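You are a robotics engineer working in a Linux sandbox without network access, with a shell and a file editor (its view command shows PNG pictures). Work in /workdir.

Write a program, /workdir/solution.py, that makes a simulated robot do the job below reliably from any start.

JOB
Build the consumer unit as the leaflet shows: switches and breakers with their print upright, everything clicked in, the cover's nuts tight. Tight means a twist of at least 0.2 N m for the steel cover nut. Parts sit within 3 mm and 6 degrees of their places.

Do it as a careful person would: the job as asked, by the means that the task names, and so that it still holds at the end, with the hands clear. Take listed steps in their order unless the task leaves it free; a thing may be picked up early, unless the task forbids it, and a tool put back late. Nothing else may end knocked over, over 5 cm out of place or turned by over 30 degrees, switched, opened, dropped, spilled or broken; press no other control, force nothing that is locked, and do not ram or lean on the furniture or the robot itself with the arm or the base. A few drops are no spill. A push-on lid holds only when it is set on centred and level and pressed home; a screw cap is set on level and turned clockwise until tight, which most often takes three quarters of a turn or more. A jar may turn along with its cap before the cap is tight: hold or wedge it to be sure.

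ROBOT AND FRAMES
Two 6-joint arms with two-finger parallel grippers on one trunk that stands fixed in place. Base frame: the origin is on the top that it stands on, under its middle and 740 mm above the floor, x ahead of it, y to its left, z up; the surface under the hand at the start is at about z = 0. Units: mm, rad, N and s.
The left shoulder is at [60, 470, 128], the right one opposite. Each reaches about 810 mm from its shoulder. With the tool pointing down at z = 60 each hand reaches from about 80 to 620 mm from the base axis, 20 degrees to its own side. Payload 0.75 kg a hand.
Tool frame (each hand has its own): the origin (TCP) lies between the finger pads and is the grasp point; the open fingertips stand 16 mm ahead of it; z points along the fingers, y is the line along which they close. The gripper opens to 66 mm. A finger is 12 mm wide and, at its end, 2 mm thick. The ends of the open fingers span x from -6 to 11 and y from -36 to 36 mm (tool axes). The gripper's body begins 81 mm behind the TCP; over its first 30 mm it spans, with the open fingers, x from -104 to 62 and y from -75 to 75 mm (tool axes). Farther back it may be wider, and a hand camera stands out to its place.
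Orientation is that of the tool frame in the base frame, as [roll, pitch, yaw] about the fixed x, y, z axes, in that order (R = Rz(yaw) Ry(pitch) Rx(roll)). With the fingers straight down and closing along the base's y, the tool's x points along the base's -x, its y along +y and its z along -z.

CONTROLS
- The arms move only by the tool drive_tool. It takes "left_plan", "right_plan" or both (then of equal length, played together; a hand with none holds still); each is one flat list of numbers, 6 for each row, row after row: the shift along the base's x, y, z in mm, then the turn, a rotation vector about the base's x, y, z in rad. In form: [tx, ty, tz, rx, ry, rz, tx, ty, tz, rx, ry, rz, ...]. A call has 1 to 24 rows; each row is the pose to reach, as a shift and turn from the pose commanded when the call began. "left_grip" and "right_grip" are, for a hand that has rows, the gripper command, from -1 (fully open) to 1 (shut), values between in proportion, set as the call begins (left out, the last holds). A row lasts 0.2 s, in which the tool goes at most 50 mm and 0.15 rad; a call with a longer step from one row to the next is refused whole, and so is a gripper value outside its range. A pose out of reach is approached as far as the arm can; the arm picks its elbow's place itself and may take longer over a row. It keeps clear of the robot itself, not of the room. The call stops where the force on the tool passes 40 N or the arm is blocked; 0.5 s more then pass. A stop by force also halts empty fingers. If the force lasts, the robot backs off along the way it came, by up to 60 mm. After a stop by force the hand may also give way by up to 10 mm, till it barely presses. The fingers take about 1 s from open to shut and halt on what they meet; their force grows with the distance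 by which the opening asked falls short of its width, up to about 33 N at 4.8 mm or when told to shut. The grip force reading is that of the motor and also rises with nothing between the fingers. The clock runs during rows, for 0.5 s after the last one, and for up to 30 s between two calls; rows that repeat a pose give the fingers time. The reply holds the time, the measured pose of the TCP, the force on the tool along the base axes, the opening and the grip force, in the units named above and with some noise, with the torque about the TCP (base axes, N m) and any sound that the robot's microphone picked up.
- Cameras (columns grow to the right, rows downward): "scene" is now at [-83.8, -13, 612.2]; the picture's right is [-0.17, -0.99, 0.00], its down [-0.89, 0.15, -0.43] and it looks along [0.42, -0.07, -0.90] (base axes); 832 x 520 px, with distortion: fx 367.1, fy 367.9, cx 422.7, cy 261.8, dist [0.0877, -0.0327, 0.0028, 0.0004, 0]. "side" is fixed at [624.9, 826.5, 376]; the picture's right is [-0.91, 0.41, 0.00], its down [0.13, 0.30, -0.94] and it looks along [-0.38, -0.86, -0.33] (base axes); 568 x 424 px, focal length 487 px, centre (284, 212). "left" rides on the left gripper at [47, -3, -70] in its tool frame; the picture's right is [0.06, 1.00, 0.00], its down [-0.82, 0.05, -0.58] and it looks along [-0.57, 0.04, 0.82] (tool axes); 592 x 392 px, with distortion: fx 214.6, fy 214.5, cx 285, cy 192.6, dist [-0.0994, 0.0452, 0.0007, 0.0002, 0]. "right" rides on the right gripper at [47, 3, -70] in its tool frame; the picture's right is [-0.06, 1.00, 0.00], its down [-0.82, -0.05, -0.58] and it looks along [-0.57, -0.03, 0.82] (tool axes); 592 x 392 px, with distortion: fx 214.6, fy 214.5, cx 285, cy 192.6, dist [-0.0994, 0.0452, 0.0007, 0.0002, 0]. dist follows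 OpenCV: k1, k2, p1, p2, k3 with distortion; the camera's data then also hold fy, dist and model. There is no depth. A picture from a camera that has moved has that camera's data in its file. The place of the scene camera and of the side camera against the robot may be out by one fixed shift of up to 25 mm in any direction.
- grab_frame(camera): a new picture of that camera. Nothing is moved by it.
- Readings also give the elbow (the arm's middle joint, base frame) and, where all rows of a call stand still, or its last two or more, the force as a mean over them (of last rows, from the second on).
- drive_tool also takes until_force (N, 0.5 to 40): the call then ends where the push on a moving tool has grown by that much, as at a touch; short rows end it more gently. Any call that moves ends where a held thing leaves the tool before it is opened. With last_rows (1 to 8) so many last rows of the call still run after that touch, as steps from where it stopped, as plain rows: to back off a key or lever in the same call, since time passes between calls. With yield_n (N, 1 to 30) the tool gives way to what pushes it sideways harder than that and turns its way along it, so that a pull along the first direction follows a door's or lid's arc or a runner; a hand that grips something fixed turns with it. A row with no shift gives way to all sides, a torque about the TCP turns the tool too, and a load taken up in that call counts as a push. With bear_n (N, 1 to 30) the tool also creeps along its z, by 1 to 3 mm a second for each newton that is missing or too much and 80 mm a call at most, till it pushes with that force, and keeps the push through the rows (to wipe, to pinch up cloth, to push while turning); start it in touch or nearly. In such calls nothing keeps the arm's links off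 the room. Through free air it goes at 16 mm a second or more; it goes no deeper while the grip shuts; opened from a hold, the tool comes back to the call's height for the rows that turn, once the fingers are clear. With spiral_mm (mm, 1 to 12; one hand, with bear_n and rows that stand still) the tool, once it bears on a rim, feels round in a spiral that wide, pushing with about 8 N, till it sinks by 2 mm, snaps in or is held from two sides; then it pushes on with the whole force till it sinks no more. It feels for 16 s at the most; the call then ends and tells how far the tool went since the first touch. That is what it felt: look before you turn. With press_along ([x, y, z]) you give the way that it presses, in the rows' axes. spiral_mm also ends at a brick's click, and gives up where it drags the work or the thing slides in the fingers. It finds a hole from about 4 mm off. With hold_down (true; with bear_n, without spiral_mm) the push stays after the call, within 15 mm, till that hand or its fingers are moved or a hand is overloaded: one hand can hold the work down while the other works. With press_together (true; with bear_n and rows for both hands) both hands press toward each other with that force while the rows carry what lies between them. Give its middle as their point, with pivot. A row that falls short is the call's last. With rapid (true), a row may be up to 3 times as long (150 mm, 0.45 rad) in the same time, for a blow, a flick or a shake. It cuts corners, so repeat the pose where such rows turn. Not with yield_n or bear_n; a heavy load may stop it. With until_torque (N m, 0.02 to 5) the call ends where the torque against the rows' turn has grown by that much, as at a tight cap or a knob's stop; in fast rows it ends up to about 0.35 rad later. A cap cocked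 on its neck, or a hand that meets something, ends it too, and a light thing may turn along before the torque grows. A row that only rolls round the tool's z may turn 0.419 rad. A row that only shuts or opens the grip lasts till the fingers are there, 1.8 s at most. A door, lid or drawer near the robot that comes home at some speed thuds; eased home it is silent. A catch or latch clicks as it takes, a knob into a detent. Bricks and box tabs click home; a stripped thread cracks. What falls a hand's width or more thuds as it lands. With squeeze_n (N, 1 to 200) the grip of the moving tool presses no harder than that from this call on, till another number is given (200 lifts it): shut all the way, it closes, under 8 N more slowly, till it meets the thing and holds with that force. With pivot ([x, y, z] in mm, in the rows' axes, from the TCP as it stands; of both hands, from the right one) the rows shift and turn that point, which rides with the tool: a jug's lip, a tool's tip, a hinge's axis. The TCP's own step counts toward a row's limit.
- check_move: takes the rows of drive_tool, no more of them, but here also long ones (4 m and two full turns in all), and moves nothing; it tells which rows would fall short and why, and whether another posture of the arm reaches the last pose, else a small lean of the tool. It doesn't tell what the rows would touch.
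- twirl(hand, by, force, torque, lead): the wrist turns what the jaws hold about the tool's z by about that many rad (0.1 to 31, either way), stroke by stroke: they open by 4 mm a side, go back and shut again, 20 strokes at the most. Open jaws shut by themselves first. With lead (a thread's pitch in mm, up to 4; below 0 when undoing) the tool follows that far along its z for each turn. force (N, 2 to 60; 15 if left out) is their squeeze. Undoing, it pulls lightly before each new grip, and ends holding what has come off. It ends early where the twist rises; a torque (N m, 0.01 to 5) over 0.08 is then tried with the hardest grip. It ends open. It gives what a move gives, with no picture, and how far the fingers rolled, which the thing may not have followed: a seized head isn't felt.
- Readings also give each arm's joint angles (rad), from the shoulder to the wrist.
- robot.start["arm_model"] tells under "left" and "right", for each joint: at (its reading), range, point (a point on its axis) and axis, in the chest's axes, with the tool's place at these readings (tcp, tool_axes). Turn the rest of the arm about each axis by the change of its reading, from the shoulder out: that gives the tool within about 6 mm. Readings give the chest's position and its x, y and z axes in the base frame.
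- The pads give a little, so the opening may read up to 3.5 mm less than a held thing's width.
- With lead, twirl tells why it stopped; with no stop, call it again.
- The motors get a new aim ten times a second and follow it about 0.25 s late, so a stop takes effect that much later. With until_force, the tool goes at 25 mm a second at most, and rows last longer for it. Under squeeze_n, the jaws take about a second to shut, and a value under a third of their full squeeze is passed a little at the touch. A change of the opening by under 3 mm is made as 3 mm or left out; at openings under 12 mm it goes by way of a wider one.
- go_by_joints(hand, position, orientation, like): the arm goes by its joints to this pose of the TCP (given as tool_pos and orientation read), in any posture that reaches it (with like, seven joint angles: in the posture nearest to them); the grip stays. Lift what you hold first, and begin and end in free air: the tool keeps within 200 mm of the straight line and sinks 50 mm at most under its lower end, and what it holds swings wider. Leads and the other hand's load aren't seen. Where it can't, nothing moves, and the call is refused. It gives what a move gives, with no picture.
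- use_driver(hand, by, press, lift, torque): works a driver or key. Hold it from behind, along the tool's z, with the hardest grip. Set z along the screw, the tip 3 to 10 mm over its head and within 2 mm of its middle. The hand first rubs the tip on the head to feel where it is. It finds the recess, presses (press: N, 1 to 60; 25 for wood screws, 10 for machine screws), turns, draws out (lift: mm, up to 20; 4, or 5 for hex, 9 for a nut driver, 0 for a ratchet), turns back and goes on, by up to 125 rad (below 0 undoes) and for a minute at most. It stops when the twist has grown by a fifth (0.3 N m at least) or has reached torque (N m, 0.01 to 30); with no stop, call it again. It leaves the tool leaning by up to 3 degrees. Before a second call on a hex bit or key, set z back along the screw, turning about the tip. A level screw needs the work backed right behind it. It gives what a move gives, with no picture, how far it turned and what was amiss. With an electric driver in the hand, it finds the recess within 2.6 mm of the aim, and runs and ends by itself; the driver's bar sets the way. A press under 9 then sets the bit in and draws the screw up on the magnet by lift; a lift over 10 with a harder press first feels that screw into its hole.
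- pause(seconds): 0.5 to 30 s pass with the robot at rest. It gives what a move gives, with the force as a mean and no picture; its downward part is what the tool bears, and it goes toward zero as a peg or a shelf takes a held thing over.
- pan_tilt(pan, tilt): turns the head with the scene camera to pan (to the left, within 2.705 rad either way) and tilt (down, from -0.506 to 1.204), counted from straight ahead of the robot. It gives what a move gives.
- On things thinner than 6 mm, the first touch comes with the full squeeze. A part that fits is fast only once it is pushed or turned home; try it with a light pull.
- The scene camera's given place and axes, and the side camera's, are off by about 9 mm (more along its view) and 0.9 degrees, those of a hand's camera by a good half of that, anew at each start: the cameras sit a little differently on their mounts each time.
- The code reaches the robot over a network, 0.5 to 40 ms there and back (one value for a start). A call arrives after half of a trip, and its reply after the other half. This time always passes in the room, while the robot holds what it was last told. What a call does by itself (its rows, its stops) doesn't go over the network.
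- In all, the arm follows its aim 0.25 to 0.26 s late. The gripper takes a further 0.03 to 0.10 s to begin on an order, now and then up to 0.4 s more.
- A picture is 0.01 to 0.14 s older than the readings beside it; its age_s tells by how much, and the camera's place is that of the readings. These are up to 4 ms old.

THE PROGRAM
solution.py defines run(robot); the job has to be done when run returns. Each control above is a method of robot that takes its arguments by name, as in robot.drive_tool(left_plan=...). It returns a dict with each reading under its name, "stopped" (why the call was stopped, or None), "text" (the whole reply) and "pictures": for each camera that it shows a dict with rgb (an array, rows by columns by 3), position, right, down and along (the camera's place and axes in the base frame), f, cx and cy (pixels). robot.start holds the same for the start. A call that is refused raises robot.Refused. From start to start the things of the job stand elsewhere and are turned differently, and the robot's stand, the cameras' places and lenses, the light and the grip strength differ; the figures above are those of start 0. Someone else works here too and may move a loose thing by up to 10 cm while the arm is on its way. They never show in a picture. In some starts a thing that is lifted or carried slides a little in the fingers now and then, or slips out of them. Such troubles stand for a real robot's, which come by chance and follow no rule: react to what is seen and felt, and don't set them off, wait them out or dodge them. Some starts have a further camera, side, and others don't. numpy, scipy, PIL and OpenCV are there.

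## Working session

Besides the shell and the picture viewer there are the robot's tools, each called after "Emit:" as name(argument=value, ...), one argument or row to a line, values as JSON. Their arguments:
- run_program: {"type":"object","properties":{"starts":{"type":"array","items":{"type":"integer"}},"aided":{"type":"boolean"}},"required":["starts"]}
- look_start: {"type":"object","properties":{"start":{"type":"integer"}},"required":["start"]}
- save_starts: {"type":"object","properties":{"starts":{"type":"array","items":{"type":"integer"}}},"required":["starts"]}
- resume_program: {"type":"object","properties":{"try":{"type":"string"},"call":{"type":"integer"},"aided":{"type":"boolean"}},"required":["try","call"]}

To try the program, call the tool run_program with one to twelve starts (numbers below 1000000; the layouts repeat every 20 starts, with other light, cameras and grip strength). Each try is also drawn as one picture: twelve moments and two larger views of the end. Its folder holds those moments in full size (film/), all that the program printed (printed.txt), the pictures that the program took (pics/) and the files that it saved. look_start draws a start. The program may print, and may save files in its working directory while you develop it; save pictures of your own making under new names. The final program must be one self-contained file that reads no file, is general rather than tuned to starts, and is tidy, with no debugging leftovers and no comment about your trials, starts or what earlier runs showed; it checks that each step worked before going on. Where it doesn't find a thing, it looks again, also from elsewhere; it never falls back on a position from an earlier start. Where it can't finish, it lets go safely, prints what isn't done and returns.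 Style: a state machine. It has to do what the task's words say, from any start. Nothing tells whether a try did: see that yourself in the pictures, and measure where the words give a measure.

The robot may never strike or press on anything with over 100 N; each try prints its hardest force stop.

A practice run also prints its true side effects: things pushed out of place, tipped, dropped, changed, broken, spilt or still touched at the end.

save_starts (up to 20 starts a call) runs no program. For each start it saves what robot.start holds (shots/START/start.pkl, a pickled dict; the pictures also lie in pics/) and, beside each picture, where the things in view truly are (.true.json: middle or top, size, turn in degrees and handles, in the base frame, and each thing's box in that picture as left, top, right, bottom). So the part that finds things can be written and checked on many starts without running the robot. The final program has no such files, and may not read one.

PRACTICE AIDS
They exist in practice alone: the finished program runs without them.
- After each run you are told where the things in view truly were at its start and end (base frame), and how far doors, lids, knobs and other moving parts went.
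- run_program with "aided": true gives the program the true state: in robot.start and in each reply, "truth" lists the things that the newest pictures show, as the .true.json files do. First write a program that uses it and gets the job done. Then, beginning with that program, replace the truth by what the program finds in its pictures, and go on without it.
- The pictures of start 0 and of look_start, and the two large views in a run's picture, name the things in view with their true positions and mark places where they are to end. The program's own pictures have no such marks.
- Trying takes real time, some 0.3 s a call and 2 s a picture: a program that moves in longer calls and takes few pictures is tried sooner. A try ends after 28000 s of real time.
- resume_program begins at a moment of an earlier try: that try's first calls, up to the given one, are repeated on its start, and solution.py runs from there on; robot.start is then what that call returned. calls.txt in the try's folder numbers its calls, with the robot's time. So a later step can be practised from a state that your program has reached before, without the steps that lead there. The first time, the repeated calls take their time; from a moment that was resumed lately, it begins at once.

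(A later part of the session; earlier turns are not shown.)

View /workdir/tmp/a.png

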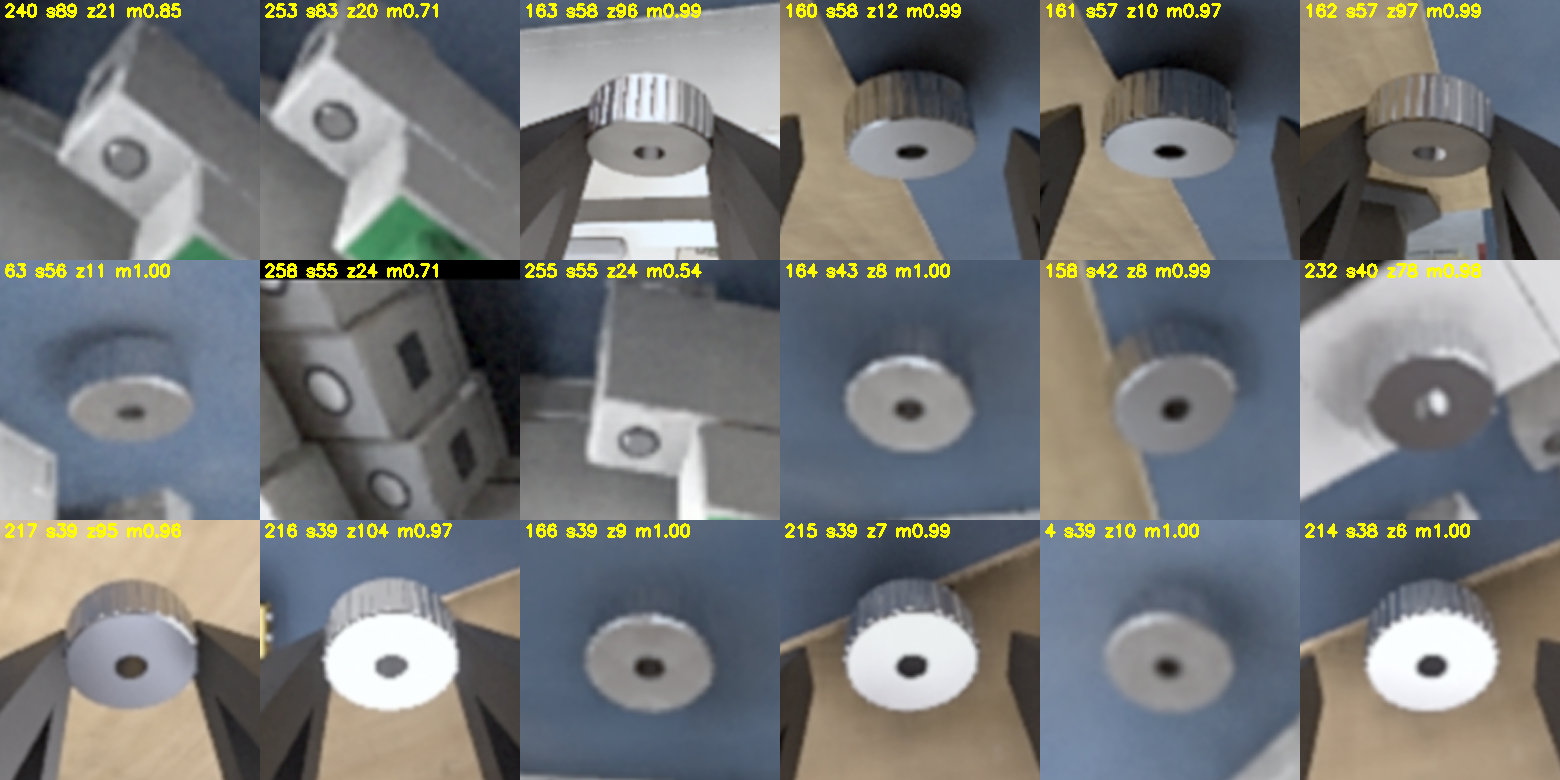

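```bash
cd /workdir; wc -l src/*.py; cat src/j_job.py
```

```text
   127 src/a_geometry.py
   159 src/b_solids.py
    73 src/c0_arm.py
    69 src/c1_gripper.py
    88 src/c2_parts.py
   134 src/c3_kinds.py
   344 src/d_vision.py
   108 src/e_belief.py
   350 src/f_view.py
   138 src/g_room.py
   163 src/h_plan.py
   316 src/i_arm.py
   442 src/j_job.py
  2511 total


# ---------------------------------------------------------------- the job

HEAD_AIMS = ((0.0, 1.0), (0.3, 0.95), (-0.3, 0.95))
SWEEP = np.array([(x, y, 0) for y in (0, 230, -230, 420, -420) for x in (380, 200, 550)])
PRESSES = (20, 28, 34, 34, 38)
STROKE, TIGHT = 2.78, 0.42
PATIENCE = 70


class Job:
    """The state machine: each state is a method that does one thing and returns the next state.

    spent counts the states that the step at hand has gone through.
    """

    def __init__(self, robot):
        self.scene = Scene()
        self.rig = Rig(robot, self.scene)
        self.part = self.in_the_way = self.move = self.clicks = None
        self.last_seen = TABLE.mean(0)
        self.spent = collections.Counter()

    def run(self):
        state = self.prepare
        while state:
            self.spent[state.__name__] += 1
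            if self.spent.total() > PATIENCE or self.spent['prepare'] > 6 or self.spent['search'] > 6:
                state = self.give_up
            try:
                state = state()
            except (Setback, np.linalg.LinAlgError) as setback:
                print(f'Setback: {setback}')
                state = self.recover

    @property
    def wanted(self):
        return self.scene.steps[0][0]

    @property
    def holder(self):
        return next((arm for arm in self.rig.arms if arm.held), None)

    @property
    def clicked(self):
        """Whether a click was heard since the part came to its seat."""
        return self.clicks is not None and self.rig.clicks > self.clicks

    # Finding things

    def prepare(self):
        """Clears the head's view, and finds the mat, the base and the parts in it."""
        scene = self.scene
        for arm in self.rig.arms:
            arm.jump(arm.home)
        view = self.rig.overview(HEAD_AIMS[(self.spent['prepare'] - 1) % len(HEAD_AIMS)])
        if not scene.bench and (sighting := view.find_bench()):
            scene.bench = view.adopt(sighting)
        if not scene.bench or not (sighting := next(view.find([BASE], TABLE.mean(0), 620), None)):
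            return self.prepare
        scene.base = view.adopt(sighting)
        view.take_stock(TABLE.mean(0), 620, False)
        return self.choose

    def calibrate(self):
        """Lets a hand find its fingers and the base, which ties its camera and its arm to the rest."""
        arm, base = next(arm for arm in self.rig.arms if not arm.calibrated), self.scene.base
        for distance in (190, 150, 220):
            self.rig.aim_at(base.middle - 30 * UP, distance, [arm])
            if self.rig.look(arm).track(base):
                arm.calibrated = True
                return self.choose
        raise Setback(f'the {arm.side} hand does not see the base')

    def survey(self):
        """Looks from the head for what has been moved, or is still missing."""
        scene = self.scene
        if self.spent['recover'] > 1:
            self.rig.park()
        view = self.rig.overview()
        for thing in scene.things:
            if not thing.parent and (view.surface(thing).match < 0.7 or thing is scene.base and self.spent['recover']):
                view.follow_up(thing)
        view.take_stock(TABLE.mean(0), 620, True)
        return self.plan if self.holder else self.choose

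    def choose(self):
        """Takes a part for the next step, leaving its like to the last seat of that kind; else one that may be it."""
        scene = self.scene
        if not all(arm.calibrated for arm in self.rig.arms):
            return self.calibrate
        self.in_the_way, family = None, next(family for family in FAMILIES if self.wanted in family)
        parts = [part for part in scene.parts if part.kind is self.wanted] or [
            part for part in scene.parts if part.kind in family and not part.vantages
            and (scene.missing(part.kind) < 0 or self.spent['search'] > 1)]
        if all(part.misses > 1 + self.spent['search'] for part in parts):
            return self.search
        seats = [scene.base.pose @ seat for kind, seat in scene.steps if kind is self.wanted]
        self.part = min(parts, key=lambda part: (not self.is_in(part), part.misses // 2,
                                                 part.middle @ (seats[-1] - seats[0])[:3, 3]))
        return self.inspect

    def search(self):
        """Looks for a missing part, in turn from the head and with the hands all over the table."""
        kind, scene, rig = self.wanted, self.scene, self.rig
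        if self.spent['search'] % 2:
            rig.park()
            rig.overview().take_stock(TABLE.mean(0), 620, True)
            return self.choose
        seat, missing = scene.base.pose @ scene.steps[0][1], scene.missing(kind)
        view = rig.look(rig.aim_at(seat[:3, 3], 130, rig.arms))
        view.follow_up(scene.base)
        sighting = Sighting(view, kind, shifted(seat, 3 * UP), spread(5, 10), view.placed(), tries=3)
        if sighting.good and sighting.fit.match > 0.8:
            scene.parts.append(view.adopt(sighting))
        for spot in [np.append(self.last_seen[:2], 0), *sorted(SWEEP, key=lambda spot: norm(spot[:2] - self.last_seen[:2]))]:
            if scene.missing(kind) < missing:
                break
            rig.look(rig.aim_at(spot, 160, rig.arms)).take_stock(spot, 170, True)
        return self.choose

    def inspect(self):
        """Has a close look at the part and at what stands round it, and more looks if that leaves doubt."""
        part, scene = self.part, self.scene
        arm = self.rig.aim_at(part.middle, 65 + 0.7 * part.kind.shape.radius, self.rig.arms,
                              functools.partial(scene.blindness, part))
        view, eye = self.rig.look(arm), arm.camera.pose[:3, 3]
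        part.vantages.append(eye)
        if not view.find_again(part, 20) and not view.find_again(part, 130):
            if len(part.vantages) % 2:
                return self.inspect
            self.lose(part)
            return self.choose
        for other in scene.things:
            if other is not part and norm(other.middle - part.middle) < 70 + other.kind.shape.radius:
                view.follow_up(other)
        if part.untold(eye) > 0.12 and len(part.vantages) < 3:
            return self.inspect
        return self.plan

    def lose(self, part):
        self.last_seen = part.middle
        self.scene.parts.remove(part)

    # Moving a part

    def next_move(self, seat):
        for least in (1.0, -1.5):
            if move := Planner(self.scene, self.rig.arms, self.part, seat, least, self.spent['recover']).next_move():
                return move
        return None

    def plan(self):
        """Finds the next move toward the seat; for a wrong part in the hand, or one in the way, toward a free spot."""
        part = self.part
        if part.kind is not self.wanted and not self.holder and part is not self.in_the_way:
            return self.choose
        self.move = self.next_move(self.scene.steps[0][1] if part.kind is self.wanted else None)
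        if self.move:
            return getattr(self, self.move.action)
        if self.holder or part is self.in_the_way:
            raise Setback(f'no way was found to move the {part.kind.name}')
        return self.make_room

    def make_room(self):
        """Turns to one of the nearest neighbours of a part that can't be gripped."""
        beads = apply(self.part.pose, self.part.kind.beads)
        gaps = {other: other.kind.shape.distance(apply(inverse(other.pose), beads)).min()
                for other in self.scene.parts if other is not self.part}
        near = sorted((other for other in gaps if gaps[other] < 50), key=gaps.get)
        if not near or self.spent['make_room'] % 3 == 1:
            raise Setback(f'no way was found to move the {self.part.kind.name}')
        self.part = self.in_the_way = near[self.spent['make_room'] // 3 % len(near)]
        return self.inspect

    def pick(self):
        (_, arm, grip, station, _), part, rig = self.move, self.part, self.rig
        part.local = station.at
        rig.travel(arm, station.empty.path[-1])
        if not rig.look(arm).track(part, NUDGE):
            return self.inspect
        station = Station(rig.room(arm, part), arm.side, part.kind, part.pose, grip, station.least - 1)
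        if np.isinf(station.cost):
            return self.plan
        self.grasp(arm, grip, station.opening)
        if self.is_in(part) and np.isfinite(grip.seating):
            self.move, self.clicks = self.move._replace(station=station), rig.clicks
            return self.tighten if part.kind is NUT else self.press
        arm.follow(np.vstack([arm.q, station.laden.path[1:]]), 12)
        self.watch(arm)
        return self.plan

    def grasp(self, arm, grip, opening):
        """Brings the open fingers round the part, under the camera's eye, and shuts them."""
        part, tool = self.part, grip.tool
        before = shifted(tool, -(reach_in(part.kind, tool) + 4) * tool[:3, 2])
        part.misses += 1
        arm.jaws(opening)
        arm.glide([part.pose @ before])
        if not self.rig.look(arm).track(part, NUDGE):
            raise Setback(f'the {part.kind.name} is not where it was')
        arm.align(arm.tool, part.pose @ before, sizes((2.5, 1.5, 4), 2.5), 3)
        arm.glide([part.pose @ shifted(tool, -3 * tool[:3, 2])])
        self.rig.look(arm).track(part, NUDGE)
        arm.align(arm.tool, part.pose @ tool, sizes((1.0, 1.2, 1.3), 1.5))
        arm.jaws(0)
        if not -4.5 < arm.opening - grip.width < 3:
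            raise Setback(f'the fingers shut to {arm.opening} mm on the {part.kind.name}')
        held = inverse(arm.tool.pose) @ part.pose
        held = pose(rot_between(held[:3, :3] @ tool[:3, 1], Y)) @ shifted(held, -Y * apply(held, tool[:3, 3])[1])
        self.rig.other(arm).held = None
        part.put(held, spread((1.5, 0.5, 1.5), (1.5, 4, 1.5)), arm.tool)
        arm.held, arm.grip, part.misses = part, grip, 0

    def watch(self, arm):
        """Checks that the part is still in the fingers, measures how it sits there, and returns the view."""
        part, view = arm.held, self.rig.look(arm)
        about_tips = lever(part.local[:3, 3] - TIP)
        part.loosen(about_tips @ spread((0.5, 0.1, 0.5), (0.3, 1.5, 0.3)) @ about_tips.T)
        if arm.emptied:
            raise Setback(f'the {part.kind.name} has left the fingers')
        for swing in (10, 30):
            if view.track(part, about_tips @ spread((5, 0.5, 5), (3, swing, 3)) @ about_tips.T):
                break
        return view

    def let_go(self, arm, opening):
        """Opens the fingers and draws them off the part."""
        part = self.part
        arm.held = None
        arm.jaws(opening)
        way = Exit(self.rig.room(arm, part), arm.side, part.kind, part.pose, arm.tool.pose, arm.opening, False)
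        if way.path is None:
            arm.glide([shifted(arm.tool.pose, -40 * arm.tool.pose[:3, 2])])
        else:
            arm.follow(way.path, 12)

    def set_down(self):
        (_, arm, _, station, _), part, at = self.move, self.part, self.move.station.at
        self.rig.travel(arm, station.laden.path[-1])
        self.watch(arm)
        if self.has_slid():
            return self.plan
        arm.glide([shifted(at, 6 * UP) @ inverse(part.local)])
        arm.align(part, shifted(at, 6 * UP), sizes((5, 5, 3), (1.5, 1.5, 180)), 3)
        if arm.lower(part, shifted(at, -2 * UP)) > 7:
            raise Setback(f'the {part.kind.name} does not come down')
        part.put(*self.scene.laid(part.kind, at[:3, :3], part.middle, 3, 4))
        self.in_the_way = None
        self.let_go(arm, station.opening)
        return self.plan if self.rig.look(arm).track(part, NUDGE) else self.inspect

    def has_slid(self):
        """Whether the part sits so differently in the fingers that the planned move no longer holds."""
        return (np.abs(difference(inverse(self.part.local), self.move.grip.tool)) > sizes(4, 6)).any()

    def hand_over(self):
        giver, (_, taker, grip, _, _), part, rig = self.move.arm, self.move.taker, self.part, self.rig
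        rig.travel(giver, joints_for(giver.side, self.move.station.tool))
        self.watch(giver)
        station = Station(rig.room(taker, part), taker.side, part.kind, part.pose, grip, 1.0, lifts=False)
        if np.isinf(station.cost):
            raise Setback(f'the {taker.side} hand has no room to take the {part.kind.name}')
        rig.travel(taker, station.empty.path[-1])
        if not rig.look(taker).track(part):
            raise Setback(f'the {taker.side} hand does not see the {part.kind.name}')
        self.grasp(taker, grip, station.opening)
        self.let_go(giver, giver.grip.width + 12)
        self.watch(taker)
        return self.plan

    # Building it in

    def seat_of(self, part):
        """The pose in the base, among those that look the same, at which a part would be seated."""
        seats, local = self.scene.steps[0][1] @ part.kind.same, inverse(self.scene.base.pose) @ part.pose
        return seats[(seats[:, :3, :3] * local[:3, :3]).sum((1, 2)).argmax()]

    def off_seat(self, part):
        """The step from its seat to where a part is, in the base's axes."""
        step = difference(inverse(self.scene.base.pose) @ part.pose, self.seat_of(part))
        return step * (1, 1, 1, 1, 1, not part.kind.round)

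    def is_in(self, part):
        """Whether a part is inside what guides it to its seat."""
        step = self.off_seat(part)
        return part.kind is self.wanted and step[2] < part.kind.entry.inside and (np.abs(step) < sizes((4, 4, 99), 7)).all()

    def over_seat(self, offset):
        """The held part's pose at an offset from its seat."""
        return self.scene.base.pose @ shifted(self.seat_of(self.part), offset + X * self.part.kind.entry.aside)

    def find_seat(self, arm):
        """Measures the held part and the base in one picture, and returns the view."""
        base, view = self.scene.base, self.watch(arm)
        base.loosen(spread((0.3, 0.3, 0), (0, 0, 0.1)))
        if not view.track(base, NUDGE):
            raise Setback('the base is not where it was')
        return view

    def seat(self):
        """Brings the part over its seat, making sure once more that it is the right one and the right way round."""
        arm, part = self.move.arm, self.part
        self.rig.travel(arm, self.move.station.laden.path[-1])
        view = self.find_seat(arm)
        if part.kind.flips:
            known = view.sight(part)
            best = view.best_way_round(view.sight(part, or_twin=True), part)
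            if best.good and best.merit > known.merit + 0.15 * abs(known.merit):
                part.kind, part.local = best.kind, inverse(arm.tool.pose) @ best.pose
                arm.grip = arm.grip._replace(tool=inverse(part.local))
                return self.plan
        if self.has_slid():
            return self.plan
        aside, low = 6 * X * (part.kind in MODULES), part.kind.entry.meets + 6
        heights = (max(self.off_seat(part)[2] - 10, low + 5), low)
        arm.glide([self.over_seat(aside + height * UP) @ inverse(part.local) for height in heights])
        self.clicks = self.rig.clicks
        return self.insert

    def insert(self):
        """Lines the part up just above what guides it in and lowers it; each new attempt aims a little differently."""
        arm, part, attempt = self.move.arm, self.part, self.spent['insert'] - 1
        entry, stray = part.kind.entry, rot_z(2.4 * attempt) @ Y * min(attempt, 1)
        for _ in range(3):
            self.find_seat(arm)
            before = arm.linkage.q
            arm.align(part, self.over_seat(stray + (entry.meets + 3) * UP), entry.tolerance)
            if norm(arm.linkage.q - before) < 0.02:
                break
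        arm.lower(part, self.over_seat(stray - 2.5 * UP))
        self.find_seat(arm)
        if self.clicked or self.is_in(part):
            return self.tighten if part.kind is NUT else self.press
        return self.lift

    def lift(self):
        """Lifts a part that did not go in, to try again; every third time it is gripped anew."""
        arm, part = self.move.arm, self.part
        arm.glide([shifted(arm.tool.pose, (part.kind.entry.meets + 4 - min(self.off_seat(part)[2], 4)) * UP)], 5, False)
        if self.spent['lift'] % 3 and np.isfinite(arm.actual_grip().seating):
            return self.insert
        arm.grip = arm.grip._replace(seating=np.inf)
        raise Setback(f'the {part.kind.name} does not go into its seat')

    def press(self):
        """Presses the part home, harder and harder till it clicks, if it is one that does."""
        arm, clicks = self.move.arm, self.part.kind.entry.clicks
        force = PRESSES[0]
        for wanted in PRESSES[1:] + PRESSES[-1:]:
            if self.clicked or arm.bear(force) or not clicks:
                break
            force += np.clip(wanted - arm.force[2], 0, 14)
        arm.bear(2)
        return self.release if self.clicked or not clicks else self.lift

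    def tighten(self):
        """Screws the nut down stroke by stroke, till the wrist's torque shows that it is tight."""
        arm = self.move.arm
        for _ in range(14):
            arm.bear(3.5)
            if arm.roll(STROKE, until_torque=0.2) and arm.wring(TIGHT):
                return self.release
            arm.bear(0)
            arm.jaws(arm.grip.width + 6.5)
            arm.roll(-STROKE)
            arm.jaws(0)
            if arm.emptied:
                break
        self.release()
        self.part.put(self.part.pose, spread(4, 3))
        raise Setback('the nut does not get tight')

    def release(self):
        part, seat = self.part, self.seat_of(self.part)
        part.put(seat, spread(2, 3), self.scene.base)
        self.let_go(self.move.arm, self.move.station.opening - 4 * (part.kind is NUT))
        return self.check

    def check(self):
        """Ticks the step off if the part has clicked in or is seen in its seat."""
        part, scene = self.part, self.scene
        view = self.rig.look(self.move.arm)
        scene.base.loosen(spread((1, 1, 0), (0, 0, 0.4)))
        view.track(scene.base, NUDGE)
        seen = view.track(part, spread(4, 8)) and (np.abs(self.off_seat(part)) < sizes((3, 3, 3.5 + (part.kind is NUT)), 6)).all()
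        if not (seen or self.clicked and part.kind.entry.clicks):
            part.put(part.pose, spread(3, 3))
            raise Setback(f'the {part.kind.name} is not seen in its seat')
        scene.build_in(part)
        self.spent.clear()
        self.clicks = None
        for part in scene.parts:
            part.vantages.clear()
        return self.survey if scene.steps else self.finish

    # When things go wrong, and at the end

    def recover(self):
        """Gets the hands clear, so that the step can be taken up again from what is seen."""
        if not self.scene.base:
            return self.prepare
        if self.clicked and self.part.kind.entry.clicks:
            return self.release if self.holder else self.check
        if self.part and self.part.parent is self.scene.base:
            self.part.put(self.part.pose, spread(3, 3))
        if arm := self.holder:
            arm.jaws(0)
            if arm.emptied:
                arm.held = None
                self.lose(self.part)
        for arm in sorted(self.rig.arms, key=lambda arm: bool(arm.held)):
            self.rig.withdraw(arm)
        self.clicks = None
        return self.survey

    def give_up(self):
        """Sets down what a hand holds, and tells what is not done."""
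        for _ in range(3):
            with contextlib.suppress(Setback):
                if self.holder:
                    self.rig.withdraw(self.holder)
                    self.move = self.next_move(None)
                    if self.move:
                        getattr(self, self.move.action)()
        with contextlib.suppress(Setback):
            if arm := self.holder:
                arm.lower(arm.held, arm.held.kind.resting(arm.held.pose[:3, :3], arm.held.middle, 0))
                self.let_go(arm, OPEN)
        print('Not done:', ', '.join(kind.name for kind, _ in self.scene.steps))
        return self.finish()

    def finish(self):
        with contextlib.suppress(Setback):
            if self.scene.base:
                self.rig.park()
        return None


def run(robot):
    Job(robot).run()
```

```bash
cd /workdir; cat src/i_arm.py
```

```text
# ---------------------------------------------------------------- driving the arms

STIFFNESS = np.array([43, 265, 227, 78, 37, 10.4])
RUB, RUB_PER_LOAD = np.array([4.5, 3.5, 2.5, 5, 3.7, 6.7]) / 1000, np.array([0, 1.5, 2.2, 0, 0, 0]) / 1000
AIM_NOISE = 0.0025
WOBBLE = spread(1.2, 0.35)
SUBSETS = np.array(list(itertools.product((0, 1), repeat=6)))


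class Setback(Exception):
    """Something did not go as it should."""


class Lag:
    """How far an arm's joints trail their aims, by their load and by friction; learnt as they move."""

    def __init__(self):
        self.gains = np.tile([0.0, 1.0, 1.0], (6, 1))
        self.doubt = np.tile(np.diag([0.002, 0.2, 0.3]) ** 2, (6, 1, 1))

    @staticmethod
    def terms(loads, way):
        return np.column_stack([np.ones(6), -0.75 * loads / STIFFNESS, (RUB + RUB_PER_LOAD * np.abs(loads)) * way])

    def at(self, loads, way):
        return (self.terms(loads, way) * self.gains).sum(1)

    def learn(self, loads, way, lag):
        terms, surprise = self.terms(loads, way), np.clip(lag - self.at(loads, way), -0.01, 0.01)
        for j in np.flatnonzero(np.abs(way) > 0.9):
            self.doubt[j] += np.diag([0.0003, 0.005, 0.02]) ** 2
            across = self.doubt[j] @ terms[j]
            gain = across / (terms[j] @ across + AIM_NOISE ** 2)
            self.gains[j] += gain * surprise[j]
            self.doubt[j] -= np.outer(gain, across)


class Arm:
    """An arm with its gripper and camera. Its joint angles q are those that give the tool's true pose.

    It is adrift after a stop, which leaves it unclear what it was last told.
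    """

    def __init__(self, rig, side):
        belief, start = rig.scene.belief, rig.robot.start
        self.rig, self.side, self.lag = rig, side, Lag()
        self.held = self.grip = self.commanded = None
        self.calibrated = self.shut = self.adrift = False
        self.linkage = Linkage(belief, side)
        self.wobble = Frame(belief, np.eye(4), WOBBLE, self.linkage)
        self.tool = Frame(belief, np.eye(4), spread(1.2, 0.35), self.wobble)
        self.read(start)
        mount = inverse(self.reading) @ camera_pose(start['pictures'][side])
        into = lever(np.zeros(3), mount[:3, :3])
        self.camera = Camera(belief, side, mount, into @ spread((5, 5, 9), 0.5) @ into.T, self.tool)
        self.home = joints_for(side, pose(pointing(0), SHOULDERS[side] * (5, 1, 1.8)))

    @property
    def q(self):
        return joints_for(self.side, self.tool.pose)

    @property
    def emptied(self):
        """Whether the fingers have shut farther than the grip on the part allows."""
        return self.opening < self.grip.width - 5

    def read(self, reply):
        self.opening, self.force = reply[f'{self.side}_gripper_width'], np.array(reply[f'{self.side}_force'])
        self.reading = pose(Rotation.from_euler('xyz', reply[f'{self.side}_orientation']).as_matrix(),
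                            reply[f'{self.side}_tool_pos'])
        self.twist = -self.reading[:3, 2] @ reply[f'{self.side}_ft_torque']
        q = joints_for(self.side, self.reading)
        moved = norm(q - self.linkage.q)
        self.linkage.read(q)
        if moved > 0.005:
            kept = math.exp(-moved / 2)
            self.wobble.local = blend(np.eye(4), self.wobble.local, kept)
            self.wobble.belief.fade(self.wobble, kept, WOBBLE * (1 - kept ** 2) + spread(0.15, 0.05))

    def beads(self):
        hand = hand_beads(round(self.opening))
        return np.vstack([hand, carried(self.held.kind, self.held.local)]) if self.held else hand

    def shapes(self):
        posture = self.linkage.posture
        return [(HAND_SHAPE, self.tool.pose), (fingers(self.opening), self.tool.pose),
                (FOREARM_SHAPE, pose(posture.forearm, posture.elbow)),
                (UPPER_ARM_SHAPE, pose(posture.upper_arm, posture.shoulder))]

    def actual_grip(self):
        """The grip as the part truly sits in the fingers; it won't do for seating if the part has slid far."""
        tool = inverse(self.held.local)
        slid = norm(apply(tool, TIP) - apply(self.grip.tool, TIP)) > 9 or tool[2, 2] > -0.62
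        return Grip(tool, self.grip.width, np.inf if slid else self.grip.seating)

    def send(self, poses, turn=0.145, **options):
        """Commands the tool's readings through poses, a row each, and tells why it stopped short if it did."""
        rows, last = [], self.commanded
        for T in poses:
            step = difference(T, last)
            count = math.ceil(max(norm(step[:3]) / 49, norm(step[3:]) / turn, 0.5))
            rows, last = rows + [nudged(last, step * (i + 1) / count) for i in range(count)], T
        while rows:
            plan = [difference(T, self.commanded) for T in rows[:24]]
            plan = list(itertools.takewhile(lambda row: norm(row[3:]) < 2.85, plan))
            reply = self.rig.call('drive_tool', **{f'{self.side}_plan': np.ravel(plan).tolist()}, **options)
            if reply['stopped']:
                self.commanded, self.adrift = self.reading, True
                return reply['stopped']
            self.commanded, rows = rows[len(plan) - 1], rows[len(plan):]
        return None

    def drive(self, readings, ways, free=True):
        """Drives the joints through readings, aiming past them by their lag."""
        aims = [q + self.lag.at(Posture(self.side, q).loads(), way) for q, way in zip(readings, ways)]
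        if stopped := self.send(Posture(self.side, aims + aims[-1:]).tool):
            raise Setback(f'the {self.side} arm stopped: {stopped}')
        if free and not self.adrift:
            self.lag.learn(self.linkage.loads, ways[-1], aims[-1] - self.linkage.q)

    def readings_for(self, tools):
        q = joints_for(self.side, tools @ inverse(self.wobble.local @ self.tool.local))
        return q - [self.linkage.offsets(Posture(self.side, row).loads()) for row in q]

    def jump(self, q):
        """Goes straight to joint readings, which also settles what the arm was last told."""
        T, sign = Posture(self.side, q).tool, -np.sign(SHOULDERS[self.side][1])
        self.rig.call('go_by_joints', hand=self.side, position=T[:3, 3].tolist(),
                      orientation=Rotation.from_matrix(T[:3, :3]).as_euler('xyz').tolist(),
                      like=np.insert(q * (sign, 1, 1, sign, 1, sign), 2, 0).tolist())
        self.commanded, self.adrift = T, False

    def follow(self, path, pace, free=True):
        """Follows joint angles at a pace in mm a row, given for each of them, easing in and out."""
        lengths = norm(np.diff(path, axis=0) * levers(self.side, path), axis=1)
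        steps = np.array([difference(B, A) for A, B in itertools.pairwise(Posture(self.side, path).tool)])
        time = np.append(0, np.cumsum(1e-6 + np.max([lengths / np.broadcast_to(pace, len(path))[1:],
                                                     norm(steps[:, :3], axis=1) / 43, norm(steps[:, 3:], axis=1) / 0.13], 0)))
        shares = np.cumsum([0.5] + [1] * max(0, math.ceil(time[-1] - 1.12)) + [0.5, 0.12])
        rows = np.column_stack([np.interp(shares / shares[-1] * time[-1], time, q) for q in path.T])
        readings = self.readings_for(Posture(self.side, rows).tool)
        steps = np.diff([self.linkage.q, *readings], axis=0)
        steps[-1] += steps[-2]
        self.drive(readings, np.clip(steps / 0.002, -1, 1), free)

    def glide(self, goals, pace=12, free=True):
        """Moves the tool along straight lines to one pose after another."""
        line = [self.tool.pose]
        for goal in goals:
            line += [blend(line[-1], goal, share) for share in np.linspace(0, 1, 9)[1:]]
        path = joints_for(self.side, np.array(line))
        if leeway(path).min() < -0.15:
            raise Setback(f'the {self.side} arm can not go there')
        self.follow(path, pace, free)

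    def align(self, frame, goal, tolerance, tries=6):
        """Nudges a frame that rides on the tool to a pose, by the fewest joints that will do."""
        weights = lever(np.zeros(3), goal[:3, :3].T) / tolerance[:, None]
        for _ in range(tries):
            error = weights @ difference(goal, frame.pose)
            if np.abs(error).max() < 1:
                break
            slopes = weights @ self.linkage.posture.jacobian(frame.pose[:3, 3]) * SUBSETS[1:, None]
            steps = np.linalg.solve(slopes.transpose(0, 2, 1) @ slopes + 100 * np.eye(6), (error @ slopes)[..., None])
            left = ((error - (slopes @ steps)[..., 0]) ** 2).sum(1) + (slopes ** 2).sum((1, 2)) * AIM_NOISE ** 2 / 2
            if left.min() > 0.75 * error @ error:
                break
            step = steps[left.argmin(), :, 0]
            self.drive([self.linkage.q + step], [np.sign(step)])
        return np.abs(weights @ difference(goal, frame.pose)).max()

    def lower(self, frame, goal):
        """Lowers a frame that rides on the tool to a pose till it rests on something, and tells how far short it is."""
        above = difference(frame.pose, goal)[2]
        for height in np.linspace(above, 0, math.ceil(above / 7) + 1)[1:]:
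            for _ in range(2):
                self.glide([shifted(goal, height * UP) @ inverse(frame.local)], 4, False)
                if (above := difference(frame.pose, goal)[2]) < height + 4:
                    break
            else:
                break
        return above

    def bear(self, force):
        """Aims the joints, from where they stand, so that they push the held part down with a force."""
        torques = -force * self.linkage.posture.jacobian(self.held.middle)[2] / 1000
        aims = self.linkage.q + torques / STIFFNESS + self.lag.at(self.linkage.loads, 0.5 * np.tanh(torques / 0.3))
        return self.send([blend(self.commanded, Posture(self.side, aims).tool, share) for share in (0.5, 1, 1)])

    def roll(self, to, **options):
        """Turns the wrist alone to an angle, and tells why it stopped short if it did."""
        start = joints_for(self.side, self.commanded)[5]
        angles = np.linspace(0, to - start, math.ceil(abs(to - start) / 0.4) + 1)[1:]
        return self.send([self.commanded @ pose(rot_z(angle)) for angle in angles], 0.41, **options)

    def wring(self, twist):
        """Turns the wrist on in small steps till its torque reads that much, and tells whether it came to that."""
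        for _ in range(10):
            step = min((twist - self.twist) / STIFFNESS[5], 0.05) + 0.015
            self.roll(min(joints_for(self.side, self.commanded)[5] + step, 3.05))
            if self.twist > twist:
                return True
        return False

    def jaws(self, opening):
        self.shut = opening == 0
        self.send([self.commanded], **{f'{self.side}_grip': 1 - 2 * min(opening, OPEN) / OPEN})


class Rig:
    """The robot's controls, with what they tell kept up to date."""

    def __init__(self, robot, scene):
        self.robot, self.scene, self.clicks = robot, scene, 0
        self.arms = [Arm(self, side) for side in SHOULDERS]
        self.head = Camera(scene.belief, 'scene', np.eye(4), spread(16, 1))

    def call(self, control, **arguments):
        try:
            reply = getattr(self.robot, control)(**arguments)
        except self.robot.Refused as refusal:
            raise Setback(f'{control} was refused: {refusal}')
        if control != 'grab_frame':
            for arm in self.arms:
                arm.read(reply)
        self.clicks += any(line.startswith('heard:') and ('snap' in line or 'click' in line)
                           for line in reply['text'].splitlines())
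        return reply

    def other(self, arm):
        return self.arms[arm is self.arms[0]]

    def room(self, arm, without=None):
        """What an arm has to keep clear of."""
        other = self.other(arm)
        return Room.of(self.scene, without or arm.held).with_arm(Posture(other.side, other.q), other.opening)

    def travel(self, arm, goal):
        """Takes an arm to joint angles by a way that keeps clear, after the other arm has made room."""
        other = self.other(arm)
        if not other.held and goal is not arm.home and norm(other.q - other.home) > 0.2:
            self.travel(other, other.home)
        if arm.adrift:
            with contextlib.suppress(Setback):
                arm.jump(joints_for(arm.side, arm.commanded))
        room, beads = self.room(arm), arm.beads()
        corners = route(room, arm.side, arm.q, goal, beads)
        if corners is None:
            raise Setback(f'the {arm.side} arm finds no clear way')
        path = sampled(arm.side, corners, 14)
        arm.follow(path, np.clip(2 * room.clearance(*beads_at(arm.side, path, beads)) - 5, 12, 55))

    def park(self):
        for arm in self.arms:
            if norm(arm.q - arm.home) > 0.2:
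                self.travel(arm, arm.home)

    def withdraw(self, arm):
        """Takes a hand away from whatever it is near: upward with its part, else backward and letting go."""
        if arm.shut and not arm.held and arm.opening > 3:
            arm.jaws(arm.opening + 10)
        room = self.room(arm)
        if room.clearance(*beads_at(arm.side, arm.q[None], arm.beads()))[0] < 15:
            for way in [UP] * bool(arm.held) + [-arm.tool.pose[:3, 2], UP]:
                with contextlib.suppress(Setback):
                    return arm.glide([shifted(arm.tool.pose, 50 * way)], 8, False)

    def aim_at(self, point, distance, arms, blindness=lambda eye: 0):
        """Points the handiest of these arms at a point, from a distance, and returns it."""
        tools = np.array([pose(R, point - R @ (-0.2 * distance, 0, distance)) for R in (
            pointing(facing, lean) for facing in np.arange(12) * pi / 6 for lean in (0, 0.3, 0.6, 0.9))])
        options = []
        for arm in arms:
            q = joints_for(arm.side, tools)
            costs = strain(arm.side, tools, MAT_TOP) + 0.15 * norm(q - arm.q, axis=1)
            options += [(cost + blindness((tool @ arm.camera.local)[:3, 3]), arm, goal)
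                        for cost, tool, goal in zip(costs, tools, q) if np.isfinite(cost)]
        for _, arm, goal in sorted(options, key=lambda option: option[0]):
            if Room.of(self.scene, None).clearance(*beads_at(arm.side, goal[None], hand_beads(OPEN)))[0] > 22:
                self.travel(arm, goal)
                if arm.opening < OPEN - 3:
                    arm.jaws(OPEN)
                return arm
        if distance > 300:
            raise Setback('no hand can look there')
        return self.aim_at(point, distance + 40, arms, blindness)

    def shoot(self, camera):
        return self.call('grab_frame', camera=camera.name)['pictures'][camera.name]

    def overview(self, aim=None):
        """A view from the head, after turning it to a pan and tilt if these are given."""
        if aim:
            self.call('pan_tilt', pan=aim[0], tilt=aim[1])
        shot, robot = self.shoot(self.head), [shape for arm in self.arms for shape in arm.shapes()]
        if aim:
            self.head.put(camera_pose(shot), spread(16, 1))
            view = View(self.scene, self.head, shot, robot)
            self.head.balance(view.picture.colours(view.over_table()))
        return View(self.scene, self.head, shot, robot)

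    def look(self, arm):
        """A view from a hand; until it is calibrated, its fingers and its colour cast are found in it first."""
        shot, robot = self.shoot(arm.camera), self.other(arm).shapes()
        view = View(self.scene, arm.camera, shot, robot)
        if not arm.calibrated:
            fit = find_fingers(view.picture, arm.opening, inverse(arm.camera.local))
            if fit.match > 0.6:
                view.take(arm.tool, fit)
            arm.camera.balance(view.picture.colours(view.over_table()))
            view = View(self.scene, arm.camera, shot, robot)
        into = inverse(arm.camera.local)
        view.picture.blank_out(view.picture.covered([apply(into, c) for c, _ in finger_solids(arm.opening)], 3))
        return view
```

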